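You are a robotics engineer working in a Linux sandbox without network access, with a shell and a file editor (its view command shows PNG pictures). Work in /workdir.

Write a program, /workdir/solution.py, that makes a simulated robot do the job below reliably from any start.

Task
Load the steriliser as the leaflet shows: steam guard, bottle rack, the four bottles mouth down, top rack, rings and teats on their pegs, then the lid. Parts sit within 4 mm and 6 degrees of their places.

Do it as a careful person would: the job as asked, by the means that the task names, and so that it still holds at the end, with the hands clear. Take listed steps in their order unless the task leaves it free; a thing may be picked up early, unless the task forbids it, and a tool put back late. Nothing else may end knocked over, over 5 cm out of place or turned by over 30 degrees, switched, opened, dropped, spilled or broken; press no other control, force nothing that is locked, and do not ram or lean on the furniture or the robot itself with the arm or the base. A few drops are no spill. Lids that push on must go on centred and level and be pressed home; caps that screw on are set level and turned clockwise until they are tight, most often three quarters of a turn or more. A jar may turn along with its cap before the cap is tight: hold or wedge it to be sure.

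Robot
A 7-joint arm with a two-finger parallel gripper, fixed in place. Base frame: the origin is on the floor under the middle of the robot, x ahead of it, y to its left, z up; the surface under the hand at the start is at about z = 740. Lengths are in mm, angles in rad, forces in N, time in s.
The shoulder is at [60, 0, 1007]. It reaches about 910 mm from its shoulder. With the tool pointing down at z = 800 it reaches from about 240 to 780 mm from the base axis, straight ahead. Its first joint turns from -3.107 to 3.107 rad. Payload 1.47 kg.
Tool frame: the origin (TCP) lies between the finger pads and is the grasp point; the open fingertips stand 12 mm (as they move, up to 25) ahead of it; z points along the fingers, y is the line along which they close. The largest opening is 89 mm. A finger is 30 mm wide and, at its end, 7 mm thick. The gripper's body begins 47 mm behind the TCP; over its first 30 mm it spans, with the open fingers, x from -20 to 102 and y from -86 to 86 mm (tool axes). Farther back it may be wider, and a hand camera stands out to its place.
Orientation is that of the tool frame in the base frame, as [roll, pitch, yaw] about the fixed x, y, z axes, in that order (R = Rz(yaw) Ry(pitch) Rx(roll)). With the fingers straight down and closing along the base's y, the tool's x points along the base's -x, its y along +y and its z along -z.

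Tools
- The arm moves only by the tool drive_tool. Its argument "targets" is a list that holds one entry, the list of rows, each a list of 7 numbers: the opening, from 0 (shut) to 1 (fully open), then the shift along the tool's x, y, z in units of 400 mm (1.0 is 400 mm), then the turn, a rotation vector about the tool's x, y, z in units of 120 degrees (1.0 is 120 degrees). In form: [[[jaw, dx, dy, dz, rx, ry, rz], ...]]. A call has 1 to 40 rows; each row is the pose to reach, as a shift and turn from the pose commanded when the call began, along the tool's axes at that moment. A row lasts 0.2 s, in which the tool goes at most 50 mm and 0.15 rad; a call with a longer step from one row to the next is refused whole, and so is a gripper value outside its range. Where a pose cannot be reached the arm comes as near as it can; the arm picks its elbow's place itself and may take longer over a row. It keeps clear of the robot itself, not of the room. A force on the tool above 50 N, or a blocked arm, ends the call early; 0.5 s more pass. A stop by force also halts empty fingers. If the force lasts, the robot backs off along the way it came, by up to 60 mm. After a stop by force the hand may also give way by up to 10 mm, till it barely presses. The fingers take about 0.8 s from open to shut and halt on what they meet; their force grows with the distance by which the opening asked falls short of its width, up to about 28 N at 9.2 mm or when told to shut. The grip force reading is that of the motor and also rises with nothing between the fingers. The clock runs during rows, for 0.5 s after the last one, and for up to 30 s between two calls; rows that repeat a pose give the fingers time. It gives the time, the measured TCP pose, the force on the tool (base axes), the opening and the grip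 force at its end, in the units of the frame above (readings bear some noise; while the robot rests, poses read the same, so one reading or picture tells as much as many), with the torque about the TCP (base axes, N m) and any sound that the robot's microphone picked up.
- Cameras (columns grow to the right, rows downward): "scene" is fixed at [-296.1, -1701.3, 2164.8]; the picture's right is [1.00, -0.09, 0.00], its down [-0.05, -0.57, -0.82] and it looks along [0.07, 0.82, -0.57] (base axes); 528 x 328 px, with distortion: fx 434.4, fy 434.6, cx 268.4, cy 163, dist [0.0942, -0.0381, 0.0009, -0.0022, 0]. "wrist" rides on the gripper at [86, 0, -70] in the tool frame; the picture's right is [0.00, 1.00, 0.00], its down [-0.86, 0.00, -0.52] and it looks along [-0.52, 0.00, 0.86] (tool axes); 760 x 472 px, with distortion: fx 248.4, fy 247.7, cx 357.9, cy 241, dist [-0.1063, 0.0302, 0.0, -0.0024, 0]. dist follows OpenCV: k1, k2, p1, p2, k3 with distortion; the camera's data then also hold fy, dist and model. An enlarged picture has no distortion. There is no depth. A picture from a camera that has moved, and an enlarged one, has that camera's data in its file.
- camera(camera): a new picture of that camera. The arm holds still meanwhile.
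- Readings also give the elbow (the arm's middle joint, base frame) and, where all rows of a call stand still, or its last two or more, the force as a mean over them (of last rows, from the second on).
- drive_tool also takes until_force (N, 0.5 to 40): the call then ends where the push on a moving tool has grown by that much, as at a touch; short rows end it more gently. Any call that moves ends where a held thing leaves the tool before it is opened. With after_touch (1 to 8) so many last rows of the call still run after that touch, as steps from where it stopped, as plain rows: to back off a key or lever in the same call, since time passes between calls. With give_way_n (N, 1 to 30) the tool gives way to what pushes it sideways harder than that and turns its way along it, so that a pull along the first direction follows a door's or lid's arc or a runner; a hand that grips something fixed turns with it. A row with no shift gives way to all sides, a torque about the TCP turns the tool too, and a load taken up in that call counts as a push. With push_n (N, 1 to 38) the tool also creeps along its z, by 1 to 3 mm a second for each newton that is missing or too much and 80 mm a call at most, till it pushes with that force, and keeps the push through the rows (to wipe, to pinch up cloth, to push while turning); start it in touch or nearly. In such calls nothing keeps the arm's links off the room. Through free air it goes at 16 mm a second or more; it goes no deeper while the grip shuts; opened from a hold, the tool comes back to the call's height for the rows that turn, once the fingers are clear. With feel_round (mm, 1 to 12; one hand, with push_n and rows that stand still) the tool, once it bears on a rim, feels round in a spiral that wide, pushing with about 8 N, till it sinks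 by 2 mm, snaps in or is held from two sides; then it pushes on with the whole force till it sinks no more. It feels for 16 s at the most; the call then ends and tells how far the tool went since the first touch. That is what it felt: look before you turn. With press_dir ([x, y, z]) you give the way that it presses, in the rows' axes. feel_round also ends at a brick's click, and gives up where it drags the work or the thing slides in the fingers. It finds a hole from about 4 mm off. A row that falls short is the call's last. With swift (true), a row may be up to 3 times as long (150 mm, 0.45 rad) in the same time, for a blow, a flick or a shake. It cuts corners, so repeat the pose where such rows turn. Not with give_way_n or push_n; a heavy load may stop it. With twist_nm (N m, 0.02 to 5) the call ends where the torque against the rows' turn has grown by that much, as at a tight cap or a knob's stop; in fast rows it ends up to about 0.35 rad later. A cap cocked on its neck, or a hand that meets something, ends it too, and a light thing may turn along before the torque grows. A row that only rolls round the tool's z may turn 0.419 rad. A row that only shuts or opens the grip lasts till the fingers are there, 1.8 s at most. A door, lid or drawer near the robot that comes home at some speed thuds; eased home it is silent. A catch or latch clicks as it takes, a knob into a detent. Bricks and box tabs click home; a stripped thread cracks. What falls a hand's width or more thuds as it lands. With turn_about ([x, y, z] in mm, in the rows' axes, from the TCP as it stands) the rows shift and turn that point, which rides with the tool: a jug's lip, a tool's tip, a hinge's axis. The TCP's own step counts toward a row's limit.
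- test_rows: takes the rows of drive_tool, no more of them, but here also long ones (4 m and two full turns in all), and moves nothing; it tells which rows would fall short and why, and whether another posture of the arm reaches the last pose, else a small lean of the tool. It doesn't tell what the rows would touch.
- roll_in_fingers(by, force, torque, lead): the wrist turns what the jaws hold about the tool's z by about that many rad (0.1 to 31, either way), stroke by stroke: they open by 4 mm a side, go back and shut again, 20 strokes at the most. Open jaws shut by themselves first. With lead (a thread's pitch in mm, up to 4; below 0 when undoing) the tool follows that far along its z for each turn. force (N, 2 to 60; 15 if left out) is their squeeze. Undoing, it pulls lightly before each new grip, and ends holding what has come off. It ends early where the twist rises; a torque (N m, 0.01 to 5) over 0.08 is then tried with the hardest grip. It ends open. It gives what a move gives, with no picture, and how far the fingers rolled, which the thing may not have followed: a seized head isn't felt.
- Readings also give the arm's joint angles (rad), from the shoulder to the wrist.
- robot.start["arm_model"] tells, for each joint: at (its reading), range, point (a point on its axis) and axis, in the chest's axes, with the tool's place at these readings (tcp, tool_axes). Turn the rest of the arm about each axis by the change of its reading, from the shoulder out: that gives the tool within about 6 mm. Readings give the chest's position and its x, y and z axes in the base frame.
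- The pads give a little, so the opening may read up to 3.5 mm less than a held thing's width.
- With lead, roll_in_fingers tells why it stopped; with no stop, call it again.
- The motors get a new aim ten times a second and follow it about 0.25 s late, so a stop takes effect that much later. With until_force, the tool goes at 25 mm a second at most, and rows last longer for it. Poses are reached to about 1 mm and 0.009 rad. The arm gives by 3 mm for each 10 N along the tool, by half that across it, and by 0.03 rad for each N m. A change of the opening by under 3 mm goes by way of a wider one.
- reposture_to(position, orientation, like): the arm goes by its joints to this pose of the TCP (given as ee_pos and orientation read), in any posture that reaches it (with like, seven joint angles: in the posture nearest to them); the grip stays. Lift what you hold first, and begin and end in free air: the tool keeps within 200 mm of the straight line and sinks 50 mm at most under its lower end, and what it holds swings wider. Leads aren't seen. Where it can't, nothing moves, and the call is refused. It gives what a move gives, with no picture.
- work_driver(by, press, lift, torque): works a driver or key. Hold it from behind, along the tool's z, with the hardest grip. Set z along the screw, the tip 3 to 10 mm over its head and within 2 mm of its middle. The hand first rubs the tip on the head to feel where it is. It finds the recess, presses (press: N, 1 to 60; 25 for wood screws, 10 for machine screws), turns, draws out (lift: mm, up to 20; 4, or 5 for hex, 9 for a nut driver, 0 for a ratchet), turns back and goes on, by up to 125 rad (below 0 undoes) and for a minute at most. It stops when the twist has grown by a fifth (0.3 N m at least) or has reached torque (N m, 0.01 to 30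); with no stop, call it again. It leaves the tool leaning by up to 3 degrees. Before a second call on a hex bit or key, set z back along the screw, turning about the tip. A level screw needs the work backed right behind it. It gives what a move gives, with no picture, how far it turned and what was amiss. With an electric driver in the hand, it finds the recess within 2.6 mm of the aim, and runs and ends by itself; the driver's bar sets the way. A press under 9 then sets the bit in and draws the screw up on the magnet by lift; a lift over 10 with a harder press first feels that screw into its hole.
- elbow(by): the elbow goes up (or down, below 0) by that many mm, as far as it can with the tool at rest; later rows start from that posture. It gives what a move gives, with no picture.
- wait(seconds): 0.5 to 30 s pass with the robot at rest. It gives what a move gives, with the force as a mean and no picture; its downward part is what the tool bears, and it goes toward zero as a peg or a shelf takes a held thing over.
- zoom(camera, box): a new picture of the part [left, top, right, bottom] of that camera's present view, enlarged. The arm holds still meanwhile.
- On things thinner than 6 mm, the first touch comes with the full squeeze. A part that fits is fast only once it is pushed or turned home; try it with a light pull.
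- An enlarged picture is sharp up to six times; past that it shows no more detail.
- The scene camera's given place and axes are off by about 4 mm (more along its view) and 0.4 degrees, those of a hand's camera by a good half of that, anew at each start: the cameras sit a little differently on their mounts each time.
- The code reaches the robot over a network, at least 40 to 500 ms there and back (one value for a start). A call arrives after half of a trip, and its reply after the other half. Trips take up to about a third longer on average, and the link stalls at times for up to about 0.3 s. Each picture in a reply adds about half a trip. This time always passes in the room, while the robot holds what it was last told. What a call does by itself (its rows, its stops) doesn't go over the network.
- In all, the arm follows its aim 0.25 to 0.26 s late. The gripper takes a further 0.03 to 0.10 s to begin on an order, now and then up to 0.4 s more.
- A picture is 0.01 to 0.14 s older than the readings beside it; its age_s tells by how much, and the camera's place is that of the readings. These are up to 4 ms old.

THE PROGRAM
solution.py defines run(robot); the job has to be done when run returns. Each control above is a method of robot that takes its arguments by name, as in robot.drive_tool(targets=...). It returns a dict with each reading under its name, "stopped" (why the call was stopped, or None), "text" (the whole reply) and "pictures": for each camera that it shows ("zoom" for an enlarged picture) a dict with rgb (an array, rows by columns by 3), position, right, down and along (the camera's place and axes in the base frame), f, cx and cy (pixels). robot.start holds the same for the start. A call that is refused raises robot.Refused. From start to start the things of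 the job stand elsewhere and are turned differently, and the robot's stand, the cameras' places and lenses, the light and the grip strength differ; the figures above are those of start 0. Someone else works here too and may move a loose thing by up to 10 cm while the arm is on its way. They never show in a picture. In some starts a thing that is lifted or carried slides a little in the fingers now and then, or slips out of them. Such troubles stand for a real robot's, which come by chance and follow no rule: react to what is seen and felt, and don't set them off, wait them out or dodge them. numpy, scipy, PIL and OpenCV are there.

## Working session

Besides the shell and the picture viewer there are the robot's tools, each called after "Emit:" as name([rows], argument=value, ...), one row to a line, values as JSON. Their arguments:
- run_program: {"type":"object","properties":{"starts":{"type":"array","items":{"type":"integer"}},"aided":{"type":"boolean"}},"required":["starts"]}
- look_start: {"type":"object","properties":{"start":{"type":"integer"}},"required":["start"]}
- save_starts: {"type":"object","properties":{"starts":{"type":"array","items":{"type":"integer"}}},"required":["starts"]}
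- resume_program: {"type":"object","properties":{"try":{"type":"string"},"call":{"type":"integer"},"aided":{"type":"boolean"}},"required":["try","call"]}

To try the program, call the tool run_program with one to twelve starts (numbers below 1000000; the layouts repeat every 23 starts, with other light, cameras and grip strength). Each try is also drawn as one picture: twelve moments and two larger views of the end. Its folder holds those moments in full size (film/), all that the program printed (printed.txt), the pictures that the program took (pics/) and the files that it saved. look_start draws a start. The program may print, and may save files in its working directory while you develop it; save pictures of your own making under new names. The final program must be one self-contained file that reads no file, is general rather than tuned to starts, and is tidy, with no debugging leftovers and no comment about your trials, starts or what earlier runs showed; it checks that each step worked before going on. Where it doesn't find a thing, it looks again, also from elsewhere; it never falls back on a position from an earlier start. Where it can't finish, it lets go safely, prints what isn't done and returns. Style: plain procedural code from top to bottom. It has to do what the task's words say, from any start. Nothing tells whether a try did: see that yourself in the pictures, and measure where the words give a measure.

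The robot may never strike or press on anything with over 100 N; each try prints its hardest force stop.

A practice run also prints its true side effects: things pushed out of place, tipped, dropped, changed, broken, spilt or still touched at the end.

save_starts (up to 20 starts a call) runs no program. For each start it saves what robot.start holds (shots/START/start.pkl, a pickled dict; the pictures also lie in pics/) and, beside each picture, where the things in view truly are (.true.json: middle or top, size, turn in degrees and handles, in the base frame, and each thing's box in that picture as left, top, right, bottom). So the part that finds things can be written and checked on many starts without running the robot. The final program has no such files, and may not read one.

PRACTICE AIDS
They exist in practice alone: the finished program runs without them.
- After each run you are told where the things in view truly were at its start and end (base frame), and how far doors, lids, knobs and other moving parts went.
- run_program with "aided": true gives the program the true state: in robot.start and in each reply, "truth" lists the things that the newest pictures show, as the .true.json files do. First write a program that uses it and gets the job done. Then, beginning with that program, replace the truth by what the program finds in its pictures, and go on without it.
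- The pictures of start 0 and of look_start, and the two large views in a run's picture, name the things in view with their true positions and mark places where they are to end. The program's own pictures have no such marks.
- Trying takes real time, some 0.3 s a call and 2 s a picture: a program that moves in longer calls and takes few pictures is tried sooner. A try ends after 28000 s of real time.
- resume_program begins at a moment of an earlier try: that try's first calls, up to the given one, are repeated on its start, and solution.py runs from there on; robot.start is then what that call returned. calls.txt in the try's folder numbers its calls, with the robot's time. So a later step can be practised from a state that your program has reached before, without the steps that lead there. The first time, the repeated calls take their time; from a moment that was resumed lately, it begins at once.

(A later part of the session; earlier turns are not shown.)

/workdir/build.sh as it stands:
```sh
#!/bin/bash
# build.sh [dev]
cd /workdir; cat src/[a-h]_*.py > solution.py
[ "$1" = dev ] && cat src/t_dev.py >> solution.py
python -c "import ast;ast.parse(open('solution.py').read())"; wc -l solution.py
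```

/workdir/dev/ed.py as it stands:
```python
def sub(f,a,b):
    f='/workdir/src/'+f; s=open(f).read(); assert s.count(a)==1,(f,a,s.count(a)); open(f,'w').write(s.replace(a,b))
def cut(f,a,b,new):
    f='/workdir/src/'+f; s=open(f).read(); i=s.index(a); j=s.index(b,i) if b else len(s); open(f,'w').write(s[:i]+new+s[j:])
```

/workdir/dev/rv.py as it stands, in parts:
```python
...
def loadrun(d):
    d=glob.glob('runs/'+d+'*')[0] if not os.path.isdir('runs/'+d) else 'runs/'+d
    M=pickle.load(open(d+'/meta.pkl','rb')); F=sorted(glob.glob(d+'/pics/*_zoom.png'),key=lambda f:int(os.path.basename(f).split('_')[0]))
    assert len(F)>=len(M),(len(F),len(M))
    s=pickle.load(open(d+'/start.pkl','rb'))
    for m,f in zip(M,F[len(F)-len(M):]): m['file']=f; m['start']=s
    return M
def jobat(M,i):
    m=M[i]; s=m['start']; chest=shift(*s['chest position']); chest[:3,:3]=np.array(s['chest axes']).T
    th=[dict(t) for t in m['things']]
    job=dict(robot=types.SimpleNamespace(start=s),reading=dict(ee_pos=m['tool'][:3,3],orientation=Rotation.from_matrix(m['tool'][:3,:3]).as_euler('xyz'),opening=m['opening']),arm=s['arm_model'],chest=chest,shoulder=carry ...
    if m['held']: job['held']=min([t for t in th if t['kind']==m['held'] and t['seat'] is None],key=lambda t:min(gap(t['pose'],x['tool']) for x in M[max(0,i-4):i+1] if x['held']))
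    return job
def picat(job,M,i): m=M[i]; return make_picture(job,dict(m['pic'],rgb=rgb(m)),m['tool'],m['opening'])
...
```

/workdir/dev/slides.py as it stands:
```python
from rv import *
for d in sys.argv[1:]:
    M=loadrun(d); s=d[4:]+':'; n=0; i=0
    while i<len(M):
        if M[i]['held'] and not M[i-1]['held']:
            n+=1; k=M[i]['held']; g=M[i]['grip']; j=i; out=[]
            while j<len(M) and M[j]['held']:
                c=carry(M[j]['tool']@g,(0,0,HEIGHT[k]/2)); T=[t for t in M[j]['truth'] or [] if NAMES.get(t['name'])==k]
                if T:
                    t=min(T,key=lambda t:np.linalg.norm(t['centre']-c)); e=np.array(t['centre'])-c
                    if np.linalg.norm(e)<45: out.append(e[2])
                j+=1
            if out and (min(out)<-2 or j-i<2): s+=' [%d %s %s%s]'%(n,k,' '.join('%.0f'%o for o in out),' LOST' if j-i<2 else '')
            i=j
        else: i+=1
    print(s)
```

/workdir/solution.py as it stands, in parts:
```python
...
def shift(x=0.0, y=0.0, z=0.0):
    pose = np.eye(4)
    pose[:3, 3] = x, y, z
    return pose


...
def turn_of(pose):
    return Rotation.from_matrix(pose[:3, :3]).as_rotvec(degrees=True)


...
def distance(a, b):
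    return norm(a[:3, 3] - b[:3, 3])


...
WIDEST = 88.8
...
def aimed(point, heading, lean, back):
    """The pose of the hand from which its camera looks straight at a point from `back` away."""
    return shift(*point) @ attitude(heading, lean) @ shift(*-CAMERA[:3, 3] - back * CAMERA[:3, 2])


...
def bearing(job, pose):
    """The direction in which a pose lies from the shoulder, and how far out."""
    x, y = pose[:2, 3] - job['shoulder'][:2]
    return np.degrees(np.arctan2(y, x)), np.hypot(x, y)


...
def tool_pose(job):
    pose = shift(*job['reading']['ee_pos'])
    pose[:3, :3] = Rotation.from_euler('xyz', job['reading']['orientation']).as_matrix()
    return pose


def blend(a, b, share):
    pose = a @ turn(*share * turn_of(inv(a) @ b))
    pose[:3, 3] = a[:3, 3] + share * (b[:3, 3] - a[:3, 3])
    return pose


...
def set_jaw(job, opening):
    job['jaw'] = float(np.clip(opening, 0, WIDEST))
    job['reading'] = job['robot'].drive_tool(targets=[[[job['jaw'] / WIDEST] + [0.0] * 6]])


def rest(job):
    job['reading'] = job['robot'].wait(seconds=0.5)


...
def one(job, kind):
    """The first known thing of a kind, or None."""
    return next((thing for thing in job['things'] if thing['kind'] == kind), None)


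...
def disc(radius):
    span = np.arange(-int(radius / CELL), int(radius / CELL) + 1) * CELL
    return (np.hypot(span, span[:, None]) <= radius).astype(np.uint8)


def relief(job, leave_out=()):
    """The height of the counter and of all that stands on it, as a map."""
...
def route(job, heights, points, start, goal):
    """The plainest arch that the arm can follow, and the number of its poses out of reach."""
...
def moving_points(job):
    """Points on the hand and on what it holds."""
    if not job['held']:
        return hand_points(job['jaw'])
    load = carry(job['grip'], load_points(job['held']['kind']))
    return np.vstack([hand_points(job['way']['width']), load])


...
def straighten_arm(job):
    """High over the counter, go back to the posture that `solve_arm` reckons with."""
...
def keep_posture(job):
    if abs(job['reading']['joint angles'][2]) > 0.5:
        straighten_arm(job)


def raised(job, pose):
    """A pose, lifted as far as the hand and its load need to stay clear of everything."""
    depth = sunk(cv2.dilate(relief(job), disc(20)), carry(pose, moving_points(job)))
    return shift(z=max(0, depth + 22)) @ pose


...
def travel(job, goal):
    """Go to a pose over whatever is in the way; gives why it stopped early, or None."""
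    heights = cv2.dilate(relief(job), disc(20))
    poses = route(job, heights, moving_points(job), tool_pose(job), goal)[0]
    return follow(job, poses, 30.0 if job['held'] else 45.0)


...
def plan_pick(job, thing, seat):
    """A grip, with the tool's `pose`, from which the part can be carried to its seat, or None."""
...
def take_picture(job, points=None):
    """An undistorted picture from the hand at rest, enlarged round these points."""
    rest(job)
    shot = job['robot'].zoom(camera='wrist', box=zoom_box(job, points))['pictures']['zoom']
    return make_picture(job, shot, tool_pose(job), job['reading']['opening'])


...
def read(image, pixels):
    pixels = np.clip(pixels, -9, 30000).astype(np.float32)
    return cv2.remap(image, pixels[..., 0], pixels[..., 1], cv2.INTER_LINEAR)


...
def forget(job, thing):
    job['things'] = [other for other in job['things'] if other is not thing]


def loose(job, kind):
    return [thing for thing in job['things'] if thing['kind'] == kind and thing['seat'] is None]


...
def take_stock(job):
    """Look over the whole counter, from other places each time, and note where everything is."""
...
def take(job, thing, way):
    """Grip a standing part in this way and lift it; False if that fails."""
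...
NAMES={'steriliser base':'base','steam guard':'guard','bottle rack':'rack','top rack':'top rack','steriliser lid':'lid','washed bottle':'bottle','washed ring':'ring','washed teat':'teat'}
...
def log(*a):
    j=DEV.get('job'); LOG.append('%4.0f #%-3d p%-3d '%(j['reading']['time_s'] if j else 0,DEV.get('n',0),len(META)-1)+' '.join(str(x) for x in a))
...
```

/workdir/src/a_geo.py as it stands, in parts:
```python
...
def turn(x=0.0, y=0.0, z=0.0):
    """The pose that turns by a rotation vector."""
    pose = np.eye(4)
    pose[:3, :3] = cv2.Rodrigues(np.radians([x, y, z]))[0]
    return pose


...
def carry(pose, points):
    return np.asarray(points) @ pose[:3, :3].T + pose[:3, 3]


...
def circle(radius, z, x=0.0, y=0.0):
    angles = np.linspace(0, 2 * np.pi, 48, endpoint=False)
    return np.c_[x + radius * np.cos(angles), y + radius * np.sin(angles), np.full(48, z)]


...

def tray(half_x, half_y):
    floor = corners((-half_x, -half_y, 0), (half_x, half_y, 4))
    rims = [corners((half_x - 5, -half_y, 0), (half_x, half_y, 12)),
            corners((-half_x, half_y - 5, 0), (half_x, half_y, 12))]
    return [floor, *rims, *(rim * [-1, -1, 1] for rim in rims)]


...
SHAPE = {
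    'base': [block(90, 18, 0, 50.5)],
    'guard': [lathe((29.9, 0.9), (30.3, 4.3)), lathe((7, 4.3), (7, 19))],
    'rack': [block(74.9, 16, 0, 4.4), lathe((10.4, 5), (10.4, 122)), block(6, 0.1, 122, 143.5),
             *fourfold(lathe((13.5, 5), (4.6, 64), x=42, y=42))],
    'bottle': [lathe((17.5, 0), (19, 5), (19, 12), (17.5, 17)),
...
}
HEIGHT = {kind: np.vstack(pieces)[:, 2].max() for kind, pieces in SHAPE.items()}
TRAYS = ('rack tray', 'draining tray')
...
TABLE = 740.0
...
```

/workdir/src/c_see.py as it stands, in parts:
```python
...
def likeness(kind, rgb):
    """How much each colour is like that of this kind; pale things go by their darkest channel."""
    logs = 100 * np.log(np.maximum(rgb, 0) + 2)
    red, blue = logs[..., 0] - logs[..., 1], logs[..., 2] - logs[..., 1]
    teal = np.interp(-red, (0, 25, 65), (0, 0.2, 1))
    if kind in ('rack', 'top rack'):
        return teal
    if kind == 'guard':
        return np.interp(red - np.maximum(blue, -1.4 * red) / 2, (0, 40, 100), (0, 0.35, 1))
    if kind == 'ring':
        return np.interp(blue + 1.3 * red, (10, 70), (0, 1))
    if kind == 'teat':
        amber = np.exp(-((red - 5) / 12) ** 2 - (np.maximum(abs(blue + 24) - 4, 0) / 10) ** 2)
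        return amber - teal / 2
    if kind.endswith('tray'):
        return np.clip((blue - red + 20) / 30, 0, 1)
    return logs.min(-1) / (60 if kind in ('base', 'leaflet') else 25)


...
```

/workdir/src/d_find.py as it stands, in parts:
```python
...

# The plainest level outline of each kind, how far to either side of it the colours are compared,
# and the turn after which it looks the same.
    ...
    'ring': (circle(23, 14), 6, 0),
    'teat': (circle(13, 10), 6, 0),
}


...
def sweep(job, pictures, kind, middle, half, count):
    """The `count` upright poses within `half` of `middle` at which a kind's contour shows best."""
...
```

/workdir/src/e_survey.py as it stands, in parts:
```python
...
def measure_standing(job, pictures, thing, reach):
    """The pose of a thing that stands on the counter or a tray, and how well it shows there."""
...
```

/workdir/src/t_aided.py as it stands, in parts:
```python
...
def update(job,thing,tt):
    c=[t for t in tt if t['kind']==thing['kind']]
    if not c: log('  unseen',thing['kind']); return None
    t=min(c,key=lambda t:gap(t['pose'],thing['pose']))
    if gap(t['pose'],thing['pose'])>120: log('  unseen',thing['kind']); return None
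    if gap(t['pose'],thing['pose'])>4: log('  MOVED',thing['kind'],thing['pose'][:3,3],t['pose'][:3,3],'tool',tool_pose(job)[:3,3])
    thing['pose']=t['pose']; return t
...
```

```bash
cd /workdir; ls runs | wc -l; for r in runs/0{08,09,10,11,13,14,15,16,19,25,26}_*; do n=$(grep -c "STOP.*left the tool" $r/log.txt); if [ "$n" != 0 ]; then echo "== $r"; grep -B3 "STOP.*left the tool" $r/log.txt | cut -c1-150; fi; done; python dev/slides.py $(cd runs; ls -d 0{13,14,15,16,19,26}_*) | grep "\["
```

```text
99
== runs/013_start10
 158 #101 p24    fit rack take q0.61 d [-1.2  1.3  4.9] [ 1.1 -0.1  0. ] true[1.1 0.4 5.7] tilt 0
 158 #101 p24  < take True F [-0.3, 1.0, -1.9] op 11.9
 158 #101 p24  > put rack[203.1 471.1 768.3]
 158 #102 p24  STOP drive_tool stopped in row 4: the held thing left the tool; the commanded pose is now the measured one
--
 548 #376 p85    fit top rack take q0.98 d [ 0.2 -0.7  0.1] [-0.1 -0.1 -0. ] true[ 0.6  0.5 -0.1] tilt 0
 548 #376 p85  < take True F [0.6, 0.4, -0.7] op 21.9
 548 #376 p85  > put top rack[ 73.8 589.1 768.3]
 548 #377 p85  STOP drive_tool stopped in row 8: the held thing left the tool; the commanded pose is now the measured one
== runs/016_start35
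 716 #419 p87    fit ring take q1.00 d [-0.3 -0.4  0.1] [0. 0. 0.] true[-0.   0.7 -0.2] tilt 0
 716 #419 p87  < take True F [-0.2, -0.1, -0.5] op 41.3
 716 #419 p87  > put ring[707.2 -74.1 764.6]
 716 #420 p87  STOP drive_tool stopped in row 14: the held thing left the tool; the commanded pose is now the measured one
== runs/016_start53
 782 #617 p122   fit lid still_there q0.86 d [ 0.2 -0.9  0. ] [ 0.   0.  -0.2] true[-0.   0.3 -0.3] tilt 0
 785 #620 p123   fit lid still_there q0.84 d [-0.1  0.2 -0.1] [ 0.  0. -0.] true[ 0.1  0.1 -0.2] tilt 0
 790 #624 p124   fit lid still_there q0.82 d [-0.  -0.2 -0.2] [ 0.  0. -0.] true[ 0.1  0.3 -0. ] tilt 0
 793 #628 p124 STOP drive_tool stopped in row 3: the held thing left the tool; the commanded pose is now the measured one
== runs/016_start65
 641 #443 p89    fit ring take q1.00 d [-0.3  0.1  0.2] [ 0.2 -0.1 -0. ] true[-0.2  0.4 -0.4] tilt 0
 641 #443 p89  < take True F [0.2, 0.9, -0.5] op 48.4
 641 #443 p89  > put ring[432.4 497.4 765.7]
 641 #444 p89  STOP drive_tool stopped in row 10: the held thing left the tool; the commanded pose is now the measured one
== runs/026_start109
 856 #595 p119   fit teat take q0.96 d [-0.2 -0.   0.1] [ 0.1 -0.5  0. ] true[0.6 0.1 0.3] tilt 0
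 856 #595 p119 < take True F [0.0, 0.4, -0.3] op 12.0
 856 #595 p119 > put teat[ 668.6 -126.1  764.8]
 856 #596 p119 STOP drive_tool stopped in row 7: the held thing left the tool; the commanded pose is now the measured one
start10: [2 rack 1 LOST] [3 rack -24 LOST] [9 top rack -0 LOST]
start15: [16 lid -1 -7]
start17: [5 bottle 0 0 -1 -6 -5 -6] [11 ring -25 LOST] [17 lid -1 -11]
start20: [1 guard -0 -5 -5] [7 top rack -0 -5 -5] [16 lid -0 -6]
start29: [2 rack -24 LOST] [4 bottle 1 -2 -2] [13 ring -0 -4 -3]
start31: [1 guard -0 -2 -3] [16 lid -0 -5]
start44: [2 rack -24 LOST] [4 bottle 0 -4 -3] [17 lid 1 0 -5 -5]
start47: [16 lid -6 -7]
start48: [3 bottle 0 -2 -3] [8 ring -1 -5 -5]
start35: [4 bottle -1 -3 -3] [11 ring -0 LOST]
start53: [3 bottle 0 -3 -4 -8 -8 -8] [9 ring 0 -0 -8]
start64: [2 rack 1 -5 -5] [6 bottle -0 -4 -4] [16 lid -24 LOST]
start65: [7 top rack 0 -5 -5] [10 ring -0 LOST] [11 ring -1 -3 -3]
start70: [8 ring 0 -4 -4] [16 lid 0 -3]
start75: [11 ring 1 LOST]
start79: [11 ring -0 LOST] [17 lid 0 0 -3 -3]
start85: [11 ring 0 LOST]
start88: [2 rack 1 1 -5 -5 -5 -5] [7 top rack 0 -5 -5]
start109: [6 bottle 0 -6 -6] [7 top rack 1 -4 -3] [14 teat 0 LOST]
start121: [7 top rack -0 -3 -3]
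start131: [11 ring -0 LOST]
```

```bash
cd /workdir; cat > src/t_drop.py <<'E'


# ================================================================ dev: drop parts on purpose
import random
def drop(job, rnd):
    th=job['held']; T=tool_pose(job); base=one(job,'base')['pose']
    goal=raised(job,shift(*(base[:3,3]-T[:3,3])*[1,1,0])@shift(z=150)@T)
    poses=route(job,cv2.dilate(relief(job),disc(20)),moving_points(job),T,goal)[0]
    pts=[T]; 
    for p in poses:
        n=int(distance(pts[-1],p)/30)+1; a=pts[-1]
        pts+=[blend(a,p,(k+1)/n) for k in range(n)]
    k=rnd.randint(2,7); back=inv(T); pts=pts[1:k+4]
    rows=[[0.0 if i<k else min(1,(job['way']['width']+12)/WIDEST),*(back@s)[:3,3]/400,*turn_of(back@s)/120] for i,s in enumerate(pts)]
    job['reading']=job['robot'].drive_tool(targets=[np.array(rows).tolist()]); set_jaw(job,0); rest(job)
    log('DROP',th['kind'],'from',job['origin'][:3,3],'at',(pts[min(k,len(pts)-1)]@job['grip'])[:3,3])
E
cat > src/t_drop_all.py <<'E'
def load_all(job):
    straighten_arm(job); take_stock(job); rnd=random.Random(int(job['reading']['time_s']*10))
    for kind in ('teat','ring','bottle'):
        for th in loose(job,kind):
            way=plan_pick(job,th,th['pose']); keep_posture(job)
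            if way and take(job,th,way):
                drop(job,rnd); job['held']=None; forget(job,th); job['jaw']=WIDEST; o=job['origin']
                travel(job,raised(job,aimed(o[:3,3],bearing(job,o)[0],20,330))); take_picture(job)
                log('LAND',[(t['centre'],t['tilt']) for t in DEV['truth'] if NAMES.get(t['name'])==kind and t['tilt']>3])
    take_stock(job)
E
./build.sh dev; cat src/t_drop.py src/t_drop_all.py >> solution.py; python -c "import ast;ast.parse(open('solution.py').read())"
```

```text
1376 solution.py
```

Emit:
run_program(starts=[46,47,48,26], aided=true)

```text
start 46: the program ran to its end; ended at 511 s after 415 calls; force stops 0; side effects: steam ring1 on the floor; picture: runs/027_start46/film.png
truly, at the start (base frame, mm): steriliser base middle [518.0, 214.0, 769.0], turned -86.0 degrees; steam guard middle [618.0, 390.0, 753.0], turned -120.0 degrees; bottle rack middle [405.0, 453.0, 817.0], turned -95.0 degrees; top rack middle [422.0, 628.0, 761.0], turned -95.0 degrees; steriliser lid middle [605.0, 598.0, 848.0], turned -95.0 degrees; washed bottle middle [689.0, 119.0, 796.0], turned 105.0 degrees; washed ring middle [693.0, -35.0, 750.0], turned -51.0 degrees; washed teat middle [318.0, -83.0, 758.0], turned -100.0 degrees; washed bottle middle [510.0, -135.0, 800.0], turned 153.0 degrees; washed ring middle [347.0, 141.0, 750.0], turned 79.0 degrees; washed teat middle [327.0, -142.0, 758.0], turned -65.0 degrees; washed bottle middle [472.0, -330.0, 796.0], turned 151.0 degrees; washed ring middle [687.0, -297.0, 750.0], turned 135.0 degrees; washed teat middle [722.0, -111.0, 758.0], turned 143.0 degrees; washed bottle middle [340.0, -1.0, 796.0], turned -113.0 degrees; washed ring middle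 [725.0, -202.0, 750.0], turned 128.0 degrees
truly, at the end (base frame, mm): steriliser base middle [518.0, 214.0, 769.0], turned -86.0 degrees; steam guard middle [618.0, 390.0, 753.0], turned -120.0 degrees; bottle rack middle [405.0, 453.0, 817.0], turned -95.0 degrees; top rack middle [422.0, 628.0, 761.0], turned -95.0 degrees; steriliser lid middle [605.0, 598.0, 848.0], turned -95.0 degrees; washed bottle middle [668.0, 180.0, 766.0], turned 94.0 degrees; washed ring middle [667.0, 5.0, 750.0], turned -48.0 degrees; washed teat middle [345.0, -67.0, 758.0], turned -98.0 degrees; washed bottle middle [520.0, -109.0, 800.0], turned 154.0 degrees; washed ring middle [297.0, 218.0, 10.0], turned 121.0 degrees; washed teat middle [354.0, -127.0, 758.0], turned -64.0 degrees; washed bottle middle [484.0, -310.0, 796.0], turned 148.0 degrees; washed ring middle [692.0, -258.0, 750.0], turned 130.0 degrees; washed teat middle [725.0, -110.0, 750.0], turned -179.0 degrees; washed bottle middle [483.0, 47.0, 770.0], turned -81.0 degrees; washed ring middle [786.0, -209.0, 750.0], turned 133.0 degrees
Not done: guard (0 of 1 loaded)
Not done: rack (0 of 1 loaded)
Not done: bottle (0 of 4 loaded)
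Not done: top rack (0 of 1 loaded)
Not done: ring (0 of 4 loaded)
Not done: teat (0 of 4 loaded)
Not done: lid (0 of 1 loaded)

start 47: the program ran to its end; ended at 580 s after 425 calls; force stops 0; side effects: steam bottle2 on the floor; picture: runs/027_start47/film.png
truly, at the start (base frame, mm): steriliser base middle [660.0, 161.0, 769.0], turned 100.0 degrees; steam guard middle [608.0, 364.0, 753.0], turned 86.0 degrees; bottle rack middle [468.0, 387.0, 817.0], turned -90.0 degrees; top rack middle [468.0, 563.0, 761.0], turned -90.0 degrees; steriliser lid middle [653.0, 550.0, 848.0], turned -90.0 degrees; washed bottle middle [410.0, 101.0, 796.0], turned -25.0 degrees; washed ring middle [393.0, 189.0, 750.0], turned -35.0 degrees; washed teat middle [575.0, -121.0, 762.0], turned -22.0 degrees; washed bottle middle [385.0, -5.0, 796.0], turned -16.0 degrees; washed ring middle [482.0, -89.0, 754.0], turned -130.0 degrees; washed teat middle [726.0, -193.0, 758.0], turned -24.0 degrees; washed bottle middle [382.0, -274.0, 796.0], turned -63.0 degrees; washed ring middle [751.0, -64.0, 750.0], turned -67.0 degrees; washed teat middle [797.0, -268.0, 758.0], turned 83.0 degrees; washed bottle middle [601.0, -350.0, 796.0], turned 112.0 degrees; washed ring middle [484.0, -367.0, 750.0], turned -145.0 degrees
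truly, at the end (base frame, mm): steriliser base middle [660.0, 161.0, 769.0], turned 100.0 degrees; steam guard middle [608.0, 364.0, 753.0], turned 86.0 degrees; bottle rack middle [468.0, 387.0, 817.0], turned -90.0 degrees; top rack middle [468.0, 563.0, 761.0], turned -90.0 degrees; steriliser lid middle [653.0, 550.0, 848.0], turned -90.0 degrees; washed ring middle [416.0, 200.0, 750.0], turned -38.0 degrees; washed teat middle [594.0, -90.0, 762.0], turned -33.0 degrees; washed bottle middle [443.0, 15.0, 800.0], turned -17.0 degrees; washed ring middle [544.0, -29.0, 754.0], turned -137.0 degrees; washed teat middle [709.0, -121.0, 750.0], turned -22.0 degrees; washed bottle middle [-590.0, -296.0, 26.0], turned -26.0 degrees; washed ring middle [743.0, 13.0, 750.0], turned -64.0 degrees; washed teat middle [810.0, -208.0, 750.0], turned -153.0 degrees; washed bottle middle [579.0, -306.0, 770.0], turned 26.0 degrees; washed ring middle [536.0, -314.0, 750.0], turned -147.0 degrees; washed teat middle [585.0, -21.0, 762.0], turned 12.0 degrees
Not done: guard (0 of 1 loaded)
Not done: rack (0 of 1 loaded)
Not done: bottle (0 of 4 loaded)
Not done: top rack (0 of 1 loaded)
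Not done: ring (0 of 4 loaded)
Not done: teat (0 of 4 loaded)
Not done: lid (0 of 1 loaded)

start 48: the program ran to its end; ended at 510 s after 412 calls; force stops 0; side effects: none; picture: runs/027_start48/film.png
truly, at the start (base frame, mm): steriliser base middle [544.0, 112.0, 769.0], turned -88.0 degrees; steam guard middle [657.0, 312.0, 753.0], turned -11.0 degrees; bottle rack middle [419.0, 333.0, 817.0], turned -89.0 degrees; top rack middle [418.0, 509.0, 761.0], turned -89.0 degrees; steriliser lid middle [603.0, 498.0, 848.0], turned -89.0 degrees; washed bottle middle [401.0, -61.0, 800.0], turned 170.0 degrees; washed ring middle [389.0, 154.0, 750.0], turned -129.0 degrees; washed teat middle [665.0, -95.0, 758.0], turned -30.0 degrees; washed bottle middle [495.0, -274.0, 800.0], turned -137.0 degrees; washed ring middle [497.0, -171.0, 754.0], turned 37.0 degrees; washed bottle middle [580.0, -209.0, 800.0], turned -90.0 degrees; washed ring middle [711.0, -235.0, 750.0], turned -87.0 degrees; washed teat middle [673.0, -168.0, 758.0], turned 171.0 degrees; washed bottle middle [677.0, -23.0, 796.0], turned 5.0 degrees; washed ring middle [575.0, -401.0, 750.0], turned -104.0 degrees; washed teat middle [608.0, -29.0, 762.0], turned 56.0 degrees
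truly, at the end (base frame, mm): steriliser base middle [544.0, 112.0, 769.0], turned -88.0 degrees; steam guard middle [657.0, 312.0, 753.0], turned -11.0 degrees; bottle rack middle [419.0, 333.0, 817.0], turned -89.0 degrees; top rack middle [418.0, 509.0, 761.0], turned -89.0 degrees; steriliser lid middle [603.0, 498.0, 848.0], turned -89.0 degrees; washed bottle middle [470.0, -108.0, 770.0], turned -180.0 degrees; washed ring middle [415.0, 138.0, 750.0], turned -140.0 degrees; washed teat middle [659.0, -45.0, 758.0], turned -32.0 degrees; washed bottle middle [518.0, -244.0, 800.0], turned -132.0 degrees; washed ring middle [523.0, -113.0, 754.0], turned 37.0 degrees; washed teat middle [345.0, -151.0, 758.0], turned -91.0 degrees; washed bottle middle [672.0, -203.0, 767.0], turned -118.0 degrees; washed ring middle [696.0, -151.0, 750.0], turned -98.0 degrees; washed teat middle [653.0, -124.0, 750.0], turned 159.0 degrees; washed bottle middle [579.0, -19.0, 784.0], turned -100.0 degrees; washed ring middle [614.0, -310.0, 762.0], turned -104.0 degrees
Not done: guard (0 of 1 loaded)
Not done: rack (0 of 1 loaded)
Not done: bottle (0 of 4 loaded)
Not done: top rack (0 of 1 loaded)
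Not done: ring (0 of 4 loaded)
Not done: teat (0 of 4 loaded)
Not done: lid (0 of 1 loaded)

start 26: the program ran to its end; ended at 523 s after 368 calls; force stops 0; side effects: none; picture: runs/027_start26/film.png
truly, at the start (base frame, mm): steriliser base middle [309.0, 330.0, 769.0], turned 33.0 degrees; steam guard middle [297.0, 563.0, 753.0], turned 171.0 degrees; bottle rack middle [128.0, 463.0, 817.0], turned -45.0 degrees; top rack middle [4.0, 588.0, 761.0], turned -45.0 degrees; steriliser lid middle [144.0, 709.0, 848.0], turned -45.0 degrees; washed bottle middle [544.0, 194.0, 800.0], turned -82.0 degrees; washed ring middle [509.0, 413.0, 750.0], turned 131.0 degrees; washed teat middle [429.0, 481.0, 758.0], turned -140.0 degrees; washed bottle middle [355.0, 93.0, 796.0], turned 72.0 degrees; washed ring middle [610.0, 69.0, 754.0], turned -67.0 degrees; washed bottle middle [678.0, 328.0, 796.0], turned -50.0 degrees; washed ring middle [676.0, -68.0, 750.0], turned -111.0 degrees; washed teat middle [609.0, 169.0, 762.0], turned -46.0 degrees; washed bottle middle [789.0, 191.0, 796.0], turned 44.0 degrees; washed ring middle [431.0, 40.0, 750.0], turned 124.0 degrees; washed teat middle [587.0, 423.0, 758.0], turned -57.0 degrees
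truly, at the end (base frame, mm): steriliser base middle [309.0, 330.0, 769.0], turned 33.0 degrees; steam guard middle [297.0, 563.0, 753.0], turned 171.0 degrees; bottle rack middle [128.0, 463.0, 817.0], turned -45.0 degrees; top rack middle [4.0, 588.0, 761.0], turned -45.0 degrees; steriliser lid middle [144.0, 709.0, 848.0], turned -45.0 degrees; washed bottle middle [532.0, 206.0, 800.0], turned -77.0 degrees; washed ring middle [509.0, 413.0, 750.0], turned 131.0 degrees; washed teat middle [419.0, 467.0, 758.0], turned -141.0 degrees; washed bottle middle [358.0, 185.0, 777.0], turned -3.0 degrees; washed ring middle [589.0, 111.0, 754.0], turned -65.0 degrees; washed teat middle [734.0, 73.0, 758.0], turned -124.0 degrees; washed bottle middle [656.0, 334.0, 796.0], turned -51.0 degrees; washed ring middle [733.0, -13.0, 750.0], turned -114.0 degrees; washed teat middle [589.0, 192.0, 762.0], turned -42.0 degrees; washed bottle middle [719.0, 274.0, 766.0], turned -10.0 degrees; washed ring middle [426.0, 44.0, 750.0], turned 156.0 degrees
Not done: guard (0 of 1 loaded)
Not done: rack (0 of 1 loaded)
Not done: bottle (0 of 4 loaded)
Not done: top rack (0 of 1 loaded)
Not done: ring (0 of 4 loaded)
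Not done: teat (0 of 4 loaded)
Not done: lid (0 of 1 loaded)
```

```bash
cd /workdir; for r in runs/027_*; do echo == $r; grep "DROP\|LAND\|STOP\|Trace" $r/log.txt | cut -c6-220 | sed 's/\.0//g'; done
```

```text
== runs/027_start26
#73  p17  DROP teat from [608.4 168.7 744. ] at [585.9 193.4 878.1]
#76  p18  LAND []
#99  p22  DROP teat from [752.6  38.1 740. ] at [725.4  85.5 796.9]
#102 p23  LAND []
#127 p27  DROP teat from [586.8 422.7 740. ] at [541.5 416.7 796.1]
#130 p28  LAND []
#153 p32  DROP teat from [428.7 480.7 740. ] at [410.7 456.6 798.5]
#156 p33  LAND []
#178 p37  DROP ring from [430.2  40.3 740.3] at [430.9  70.  843.1]
#181 p38  LAND []
#225 p46  DROP ring from [609.8  68.7 744. ] at [591.  106.5 836.1]
#228 p47  LAND []
#253 p51  DROP bottle from [789.1 190.7 740.2] at [706.4 253.2 840. ]
#256 p52  LAND [([719, 274, 766], 91)]
#276 p56  DROP bottle from [543.2 194.3 744. ] at [519.3 218.7 794.4]
#279 p57  LAND [([719, 274, 766], 91)]
#307 p61  DROP bottle from [674.2 327.9 739.9] at [642.8 338.6 783.5]
#310 p62  LAND [([719, 274, 766], 91)]
#334 p66  DROP bottle from [354.9  92.5 740.2] at [359.8 132.7 799.9]
#337 p67  LAND [([358, 185, 777], 92), ([719, 274, 766], 91)]
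== runs/027_start46
#79  p17  DROP teat from [ 326.6 -141.9  739.9] at [ 360.7 -122.   792.2]
#82  p18  LAND []
#101 p22  DROP teat from [ 721.3 -110.8  740.1] at [698.  -32.5 835.8]
#104 p23  LAND [([725, -110, 750], 110)]
#129 p27  DROP teat from [417.8  29.  744.1] at [469.8  98.1 843.7]
#132 p28  LAND [([725, -110, 750], 110)]
#151 p32  DROP teat from [318.1 -82.6 740. ] at [350.  -66.4 851.5]
#154 p33  LAND [([725, -110, 750], 110)]
#182 p37  DROP ring from [ 724.6 -201.7  740.6] at [ 720.8 -167.   780.4]
#186 p38  LAND []
#214 p42  DROP ring from [ 687.1 -297.4  740.7] at [ 693.9 -245.   782.4]
#218 p43  LAND []
#241 p47  DROP ring from [692.9 -34.6 740.7] at [675.7   9.8 840.2]
#244 p48  LAND []
#268 p52  DROP ring from [347.3 141.2 740.4] at [438.8 181.3 858.5]
#271 p53  LAND [([297, 218, 10], 180)]
#293 p57  DROP bottle from [ 509.9 -134.8  744.1] at [524.7 -93.4 793.9]
#296 p58  LAND []
#321 p62  DROP bottle from [340.6  -1.2 740.4] at [397.   38.5 811.5]
#324 p63  LAND [([483, 47, 770], 91)]
#346 p67  DROP bottle from [ 472.2 -329.6  740.3] at [ 488.3 -302.4  776.2]
#349 p68  LAND [([483, 47, 770], 91)]
#373 p72  DROP bottle from [688.5 119.  740.2] at [611.2 171.5 845.3]
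#377 p73  LAND [([668, 180, 766], 91), ([483, 47, 770], 91)]
== runs/027_start47
#75  p17  DROP teat from [570.4 -40.8 744.1] at [585.9 -18.8 826. ]
#78  p18  LAND []
#106 p22  DROP teat from [ 574.3 -120.8  743.9] at [595.9 -84.5 826.1]
#109 p23  LAND []
#128 p27  DROP teat from [ 796.8 -267.9  740. ] at [ 797.2 -234.2  780.6]
#132 p28  LAND [([810, -208, 750], 110)]
#157 p32  DROP teat from [ 725.8 -192.8  740.1] at [726.9 -82.  815.7]
#161 p33  LAND [([709, -121, 750], 110), ([810, -208, 750], 110)]
#186 p37  DROP ring from [751.9 -62.4 740.1] at [737.6  -4.9 809.5]
#190 p38  LAND []
#218 p42  DROP ring from [392.6 188.9 740.2] at [449.7 194.7 806.5]
#222 p43  LAND []
#247 p47  DROP ring from [ 483.9 -367.2  740.4] at [ 543.4 -303.3  793.8]
#251 p48  LAND []
#274 p52  DROP ring from [481.6 -88.7 744.3] at [553.1 -24.3 826.2]
#278 p53  LAND []
#305 p57  DROP bottle from [ 600.8 -349.8  739.9] at [ 626.4 -303.3  801.5]
#308 p58  LAND [([579, -306, 770], 77)]
#327 p62  DROP bottle from [409.6 100.6 740.1] at [437.3 108.1 789.5]
#330 p63  LAND [([702, 141, 86], 91), ([579, -306, 770], 77)]
#358 p67  DROP bottle from [ 381.7 -274.1  740.3] at [ 427.7 -248.1  787.9]
#362 p68  LAND [([702, 141, 86], 91), ([-590, -296, 26], 91), ([579, -306, 770], 77)]
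#387 p72  DROP bottle from [385.   -5.2 740.2] at [451.3  19.9 805.8]
#391 p73  LAND [([702, 141, 86], 91), ([-590, -296, 26], 91), ([579, -306, 770], 77)]
== runs/027_start48
#81  p17  DROP teat from [608.  -28.7 743.9] at [584.1  39.9 852.1]
#85  p18  LAND [([584, 6, 756], 86)]
#114 p24  DROP teat from [ 672.7 -167.9  739.6] at [ 660.6 -107.   819.1]
#117 p25  LAND [([653, -124, 750], 110)]
#144 p29  DROP teat from [666.3 -86.6 739.6] at [654.6 -57.1 874.2]
#147 p30  LAND [([653, -124, 750], 109)]
#172 p34  DROP ring from [389.  153.5 740. ] at [403.6 150.4 820.2]
#175 p35  LAND []
#197 p39  DROP ring from [ 710.9 -235.1  740. ] at [ 692.2 -138.1  838.6]
#201 p40  LAND []
#225 p44  DROP ring from [ 496.9 -171.6  744.1] at [ 523.8 -107.9  813.4]
#229 p45  LAND []
#257 p49  DROP ring from [ 574.9 -401.3  740. ] at [ 606.3 -305.6  826. ]
#261 p50  LAND []
#282 p54  DROP bottle from [ 494.5 -274.3  743.7] at [ 513.3 -239.8  861.1]
#286 p55  LAND []
#313 p59  DROP bottle from [400.9 -61.5 743.6] at [476.3   5.4 849.3]
#316 p60  LAND [([470, -108, 770], 91)]
#343 p64  DROP bottle from [ 579.7 -209.5  743.6] at [ 585.  -178.1  836. ]
#346 p65  LAND [([470, -108, 770], 91), ([672, -203, 767], 93)]
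#374 p69  DROP bottle from [680.3 -19.  739.7] at [670.5  -7.5 812. ]
#377 p70  LAND [([470, -108, 770], 91), ([672, -203, 767], 93), ([579, -19, 784], 108)]
```

```bash
cd /workdir; export OMP_NUM_THREADS=1; python dev/rv.py 027_start46:23,63,73 027_start47:33,58 027_start48:70 && echo ok
```

```text
ok
```

View /workdir/view/a.png

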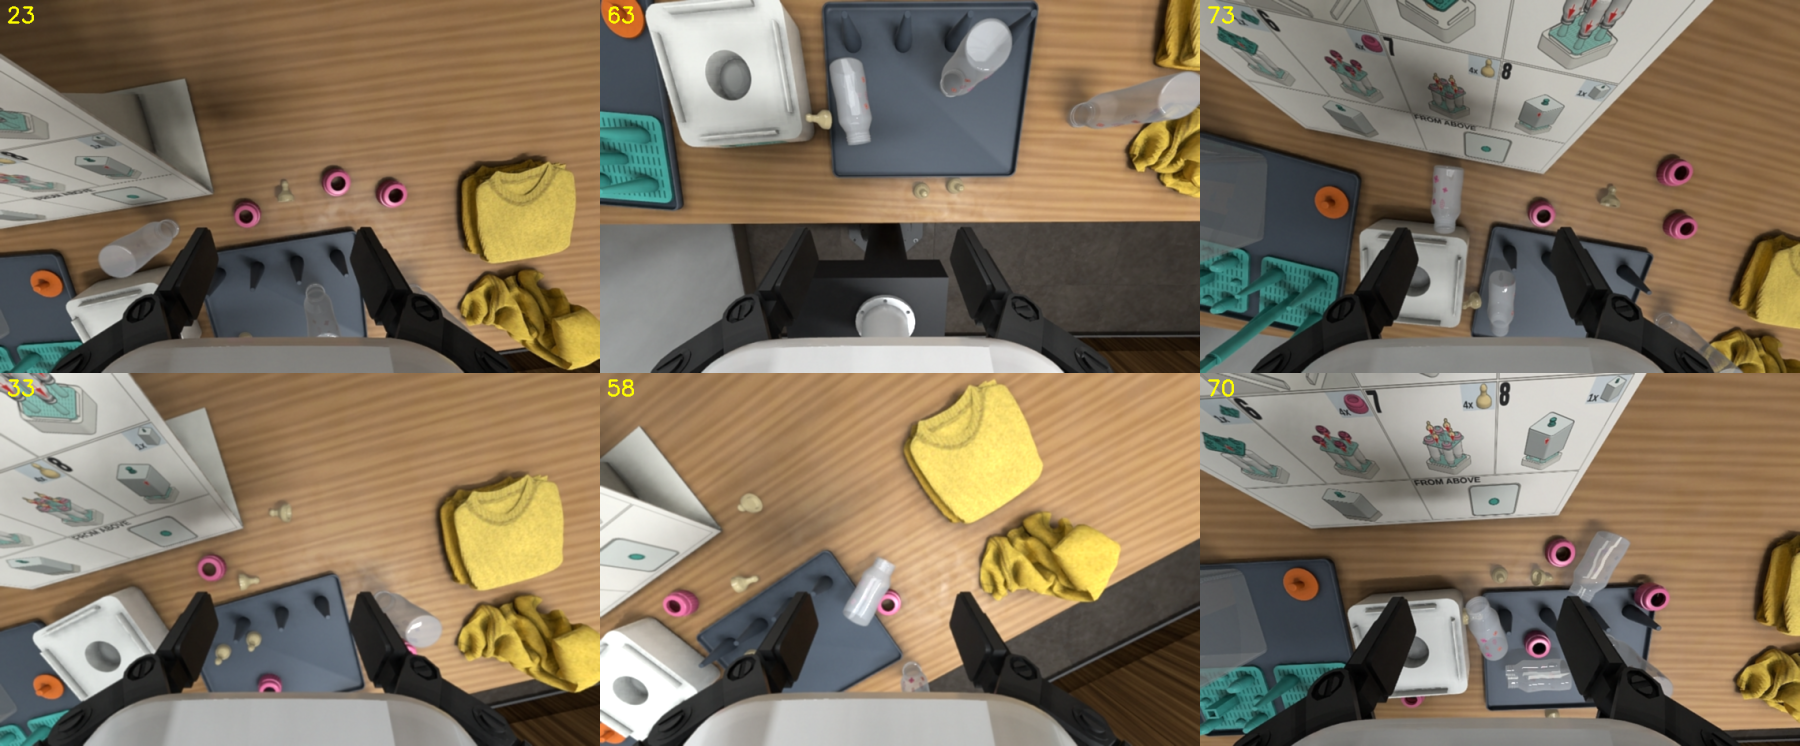

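```bash
cd /workdir/dev; python - <<'E'
from ed import *
sub('a_geo.py','''def tray(half_x, half_y):''','''def resting(pose, pieces):
    """The pose, raised until these pieces just rest on the level of its origin."""
    return shift(z=-carry(pose, np.vstack(pieces))[:, 2].min()) @ pose


def tray(half_x, half_y):''')
sub('a_geo.py','''HEIGHT = {kind''','''
# Parts that may end on their side if they fall: their tilt as they lie, the height on their axis
# at which they are then gripped, and the turn from which they come to stand again. The frame of
# a lying part is under that point of its axis, with x toward the part's top.
TIPPED = {'bottle': (90, 86, 90), 'ring': (90, 6.5, 65), 'teat': (110, 3.5, 85)}
LYING = {'lying ' + kind: resting(turn(y=tilt) @ shift(z=-height), SHAPE[kind])
         for kind, (tilt, height, _) in TIPPED.items()}
SHAPE.update({'lying ' + kind: [carry(LYING['lying ' + kind], piece) for piece in SHAPE[kind]]
              for kind in TIPPED})

HEIGHT = {kind''')
sub('c_see.py','''    logs = 100 * np.log''','''    kind, logs = kind.split()[-1], 100 * np.log''')
sub('c_see.py',"""    if kind in ('rack', 'top rack'):
        return teal""","""    if kind == 'rack':
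        return teal""")
sub('c_see.py',"    if kind.endswith('tray'):","    if kind == 'tray':")
sub('d_find.py','''# The plainest level''','''
def shadow(kind):
    """The outline of a kind as seen from straight above, at half its height."""
    hull = cv2.convexHull(np.vstack(SHAPE[kind])[:, :2].astype(np.float32))[:, 0]
    return np.c_[hull, np.full(len(hull), HEIGHT[kind] / 2)]


# The plainest level''')
sub('d_find.py',"""    'teat': (circle(13, 10), 6, 0),
""","""    'teat': (circle(13, 10), 6, 0),
    **{kind: (shadow(kind), 6, 360) for kind in LYING},
""")
E
cd ..; cat > dev/ly1.py <<'E'
from rv import *
import time
for d in sys.argv[1:]:
    M=loadrun(d); n=len(M); job=jobat(M,n-1); job['calibrated']=True
    P=[picat(job,M,i) for i in range(n-9,n)]
    job['things']=[t for t in job['things'] if t['kind'] not in TIPPED]
    T={}
    for m in M[-12:]:
        for t in m['truth'] or []:
            if NAMES.get(t['name']) in TIPPED and t['centre'][2]>700: T[tuple(np.round(np.array(t['centre'][:2])/6))]=t
    for kind in ('bottle','teat','ring'):
        print(d,kind,[(t['centre'],t['tilt']) for t in T.values() if NAMES[t['name']]==kind])
        for post in (kind,'lying '+kind):
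            t0=time.time(); out=[]
            for score,pose in sweep(job,P,post,(400,130,TABLE+2),680,8):
                p,q=measure_standing(job,P,{'kind':post,'pose':pose},10)
                c=carry(p@LYING.get(post,np.eye(4)),(0,0,HEIGHT[kind]/2))
                t=min([t for t in T.values() if NAMES[t['name']]==kind],key=lambda t:norm(t['centre']-c))
                e=norm((t['centre']-c)[:2])
                out.append('%.2f+%.2f %s'%(score,q,'(%.0f t%d)'%(e,t['tilt']) if e<40 else '[%.0f %.0f]'%tuple(c[:2])))
            print('   ',post,' | '.join(out),'%.0fs'%(time.time()-t0))
E
export OMP_NUM_THREADS=1; (python dev/ly1.py 027_start46 027_start47 > /tmp/p1.txt 2>&1 & python dev/ly1.py 027_start48 027_start26 > /tmp/p2.txt 2>&1; wait); cat /tmp/p1.txt /tmp/p2.txt | sed 's/\.0,/,/g; s/\.0\]/]/g'
```

```text
027_start46 bottle [([689, 119, 796], 0), ([520, -109, 800], 0), ([484, -310, 796], 0), ([483, 47, 770], 91), ([687, 118, 820], 0), ([668, 180, 766], 91)]
    bottle 0.60+0.82 (1 t0) | 0.60+0.87 (0 t0) | 0.46+0.22 [262 108] | 0.44+0.26 (28 t91) | 0.35+0.14 [228 554] | 0.34+0.36 [-49 277] | 0.33+0.26 [264 82] | 0.33+0.29 [814 422] 2s
    lying bottle 0.59+0.94 (1 t91) | 0.52+0.67 (2 t91) | 0.47+0.84 (1 t91) | 0.40+0.37 [134 531] | 0.40+0.59 (2 t91) | 0.39+0.34 [153 532] | 0.39+0.42 (34 t91) | 0.39+0.35 [176 255] 5s
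027_start46 teat [([345, -67, 758], 0), ([354, -127, 758], 0), ([725, -110, 750], 110)]
    teat 0.57+0.78 (3 t0) | 0.57+0.78 (3 t0) | 0.53+0.60 [467 95] | 0.48+0.56 (10 t110) | 0.19+0.33 [445 536] | 0.19+0.28 [385 542] | 0.18+0.20 [-114 573] | 0.15+0.19 [-86 572] 1s
    lying teat 0.55+0.90 (0 t110) | 0.50+0.65 [467 106] | 0.44+0.66 (8 t0) | 0.40+0.71 (11 t0) | 0.19+0.34 [402 535] | 0.19+0.21 [-100 570] | 0.18+0.00 [456 534] | 0.17+0.00 [-114 -519] 5s
027_start46 ring [([667, 5, 750], 0), ([692, -258, 750], 0), ([786, -209, 750], 0)]
    ring 0.56+0.85 (1 t0) | 0.54+0.84 (1 t0) | 0.53+0.84 (1 t0) | 0.07+0.17 [213 300] | 0.06+0.22 [119 308] | 0.06+0.23 [950 328] | 0.05+0.18 [1009 263] | 0.03+0.12 [863 306] 2s
    lying ring 0.34+0.47 (12 t0) | 0.33+0.59 (12 t0) | 0.32+0.51 (9 t0) | 0.19+0.12 [220 309] | 0.17+0.16 [106 311] | 0.12+0.10 [889 238] | 0.10+0.00 [1005 253] | 0.10+0.00 [852 301] 6s
027_start47 bottle [([385, -4, 821], 0), ([579, -306, 770], 77), ([443, 15, 800], 0)]
    bottle 0.60+0.82 (0 t0) | 0.42+0.38 [58 279] | 0.38+0.32 (13 t77) | 0.36+0.37 [162 241] | 0.36+0.23 [351 321] | 0.34+0.27 [249 98] | 0.33+0.26 [261 66] | 0.33+0.31 [310 508] 3s
    lying bottle 0.58+0.69 (1 t77) | 0.49+0.56 (0 t77) | 0.40+0.35 [167 257] | 0.40+0.45 [-76 124] | 0.39+0.38 [337 500] | 0.37+0.32 [167 508] | 0.37+0.47 [-76 122] | 0.37+0.45 [-47 178] 7s
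027_start47 teat [([594, -90, 762], 0), ([709, -121, 750], 110), ([810, -208, 750], 110)]
    teat 0.59+0.79 [585 -21] | 0.58+0.83 (1 t0) | 0.48+0.59 (7 t110) | 0.47+0.56 (8 t110) | 0.20+0.00 [502 472] | 0.19+0.39 [448 474] | 0.15+0.17 [967 -68] | 0.15+0.23 [22 551] 1s
    lying teat 0.58+0.69 (2 t110) | 0.56+0.71 (3 t110) | 0.47+0.49 (10 t0) | 0.44+0.52 [582 -32] | 0.19+0.28 [451 471] | 0.17+0.00 [488 472] | 0.15+0.35 [-4 308] | 0.15+0.21 [25 551] 6s
027_start47 ring [([416, 200, 750], 0), ([544, -29, 754], 0), ([743, 13, 750], 0), ([536, -314, 750], 0)]
    ring 0.57+0.81 (1 t0) | 0.57+0.86 (1 t0) | 0.56+0.82 (0 t0) | 0.51+0.87 (1 t0) | 0.09+0.20 [1041 139] | 0.03+0.18 [952 73] | 0.03+0.12 [942 130] | 0.02+0.16 [981 64] 1s
    lying ring 0.35+0.42 (6 t0) | 0.35+0.49 (10 t0) | 0.34+0.33 (9 t0) | 0.31+0.25 (11 t0) | 0.30+0.58 (10 t0) | 0.12+0.07 [962 61] | 0.11+0.00 [963 86] | 0.10+0.24 [610 383] 6s
027_start48 bottle [([470, -108, 770], 91), ([518, -244, 800], 0), ([672, -203, 767], 93), ([680, -19, 821], 0), ([579, -19, 784], 108)]
    bottle 0.60+0.86 (0 t0) | 0.40+0.30 [825 257] | 0.39+0.28 [265 112] | 0.38+0.29 (14 t91) | 0.38+0.28 (36 t93) | 0.36+0.34 (6 t108) | 0.35+0.25 [584 -202] | 0.33+0.15 [228 524] 2s
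    lying bottle 0.60+0.99 (1 t91) | 0.60+0.96 (1 t93) | 0.58+0.72 (4 t93) | 0.55+0.68 (1 t91) | 0.52+0.76 (3 t108) | 0.51+0.55 (5 t108) | 0.41+0.36 [175 263] | 0.40+0.35 (5 t0) 5s
027_start48 teat [([659, -45, 758], 0), ([653, -124, 750], 109), ([587, 6, 756], 86), ([345, -151, 758], 0)]
    teat 0.58+0.80 (2 t0) | 0.51+0.77 (4 t0) | 0.48+0.67 (8 t109) | 0.37+0.46 (10 t86) | 0.20+0.37 [389 419] | 0.19+0.43 [444 420] | 0.18+0.00 [898 -68] | 0.15+0.21 [-86 527] 1s
    lying teat 0.55+0.95 (2 t109) | 0.38+0.63 (10 t0) | 0.38+0.58 (8 t0) | 0.28+0.38 (8 t86) | 0.19+0.37 [398 420] | 0.18+0.34 [435 417] | 0.15+0.00 [-121 -514] | 0.14+0.00 [-122 -560] 6s
027_start48 ring [([415, 138, 750], 0), ([523, -113, 754], 0), ([696, -151, 750], 0), ([614, -310, 762], 0)]
    ring 0.57+0.91 (1 t0) | 0.54+0.91 (1 t0) | 0.51+0.86 (1 t0) | 0.46+0.70 (2 t0) | 0.10+0.24 [960 147] | 0.04+0.13 [882 77] | 0.04+0.20 [1022 81] | 0.03+0.09 [877 131] 2s
    lying ring 0.36+0.50 (10 t0) | 0.34+0.50 (10 t0) | 0.32+0.38 (11 t0) | 0.32+0.28 (14 t0) | 0.13+0.00 [897 65] | 0.12+0.00 [866 127] | 0.12+0.00 [897 89] | 0.09+0.13 [958 141] 6s
027_start26 bottle [([532, 206, 800], 0), ([355, 94, 820], 0), ([656, 334, 796], 0), ([719, 274, 766], 91), ([358, 185, 777], 92)]
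    bottle 0.60+0.84 (1 t0) | 0.58+0.69 (0 t0) | 0.46+0.24 [365 312] | 0.42+0.25 [370 132] | 0.38+0.34 (5 t92) | 0.37+0.27 (36 t0) | 0.36+0.20 [-43 449] | 0.36+0.26 [325 533] 2s
    lying bottle 0.59+0.81 (1 t91) | 0.57+0.63 (3 t91) | 0.50+0.75 (3 t92) | 0.46+0.54 (2 t92) | 0.38+0.48 [45 -507] | 0.37+0.35 (19 t0) | 0.37+0.32 [15 415] | 0.36+0.00 [229 769] 6s
027_start26 teat [([419, 467, 758], 0), ([589, 192, 762], 0), ([552, 421, 758], 0), ([734, 73, 758], 0)]
    teat 0.57+0.57 (1 t0) | 0.57+0.74 (4 t0) | 0.57+0.79 (2 t0) | 0.56+0.52 (4 t0) | 0.20+0.33 [90 549] | 0.19+0.35 [52 509] | 0.14+0.26 [-51 518] | 0.13+0.32 [-88 557] 2s
    lying teat 0.45+0.67 (6 t0) | 0.44+0.60 (9 t0) | 0.43+0.48 (12 t0) | 0.39+0.38 (10 t0) | 0.18+0.21 [79 538] | 0.18+0.00 [56 512] | 0.15+0.00 [-65 310] | 0.15+0.45 [388 258] 6s
027_start26 ring [([509, 413, 750], 0), ([589, 111, 754], 0), ([733, -13, 750], 0), ([426, 44, 750], 0)]
    ring 0.56+0.85 (2 t0) | 0.55+0.84 (1 t0) | 0.55+0.80 (0 t0) | 0.47+0.86 (1 t0) | 0.07+0.21 [699 680] | 0.02+0.20 [794 667] | 0.02+0.14 [678 589] 1s
    lying ring 0.33+0.49 (11 t0) | 0.32+0.45 (10 t0) | 0.31+0.47 (11 t0) | 0.30+0.30 (10 t0) | 0.28+0.62 (10 t0) | 0.11+0.00 [697 579] | 0.10+0.12 [699 679] | 0.10+0.00 [682 599] 5s
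```

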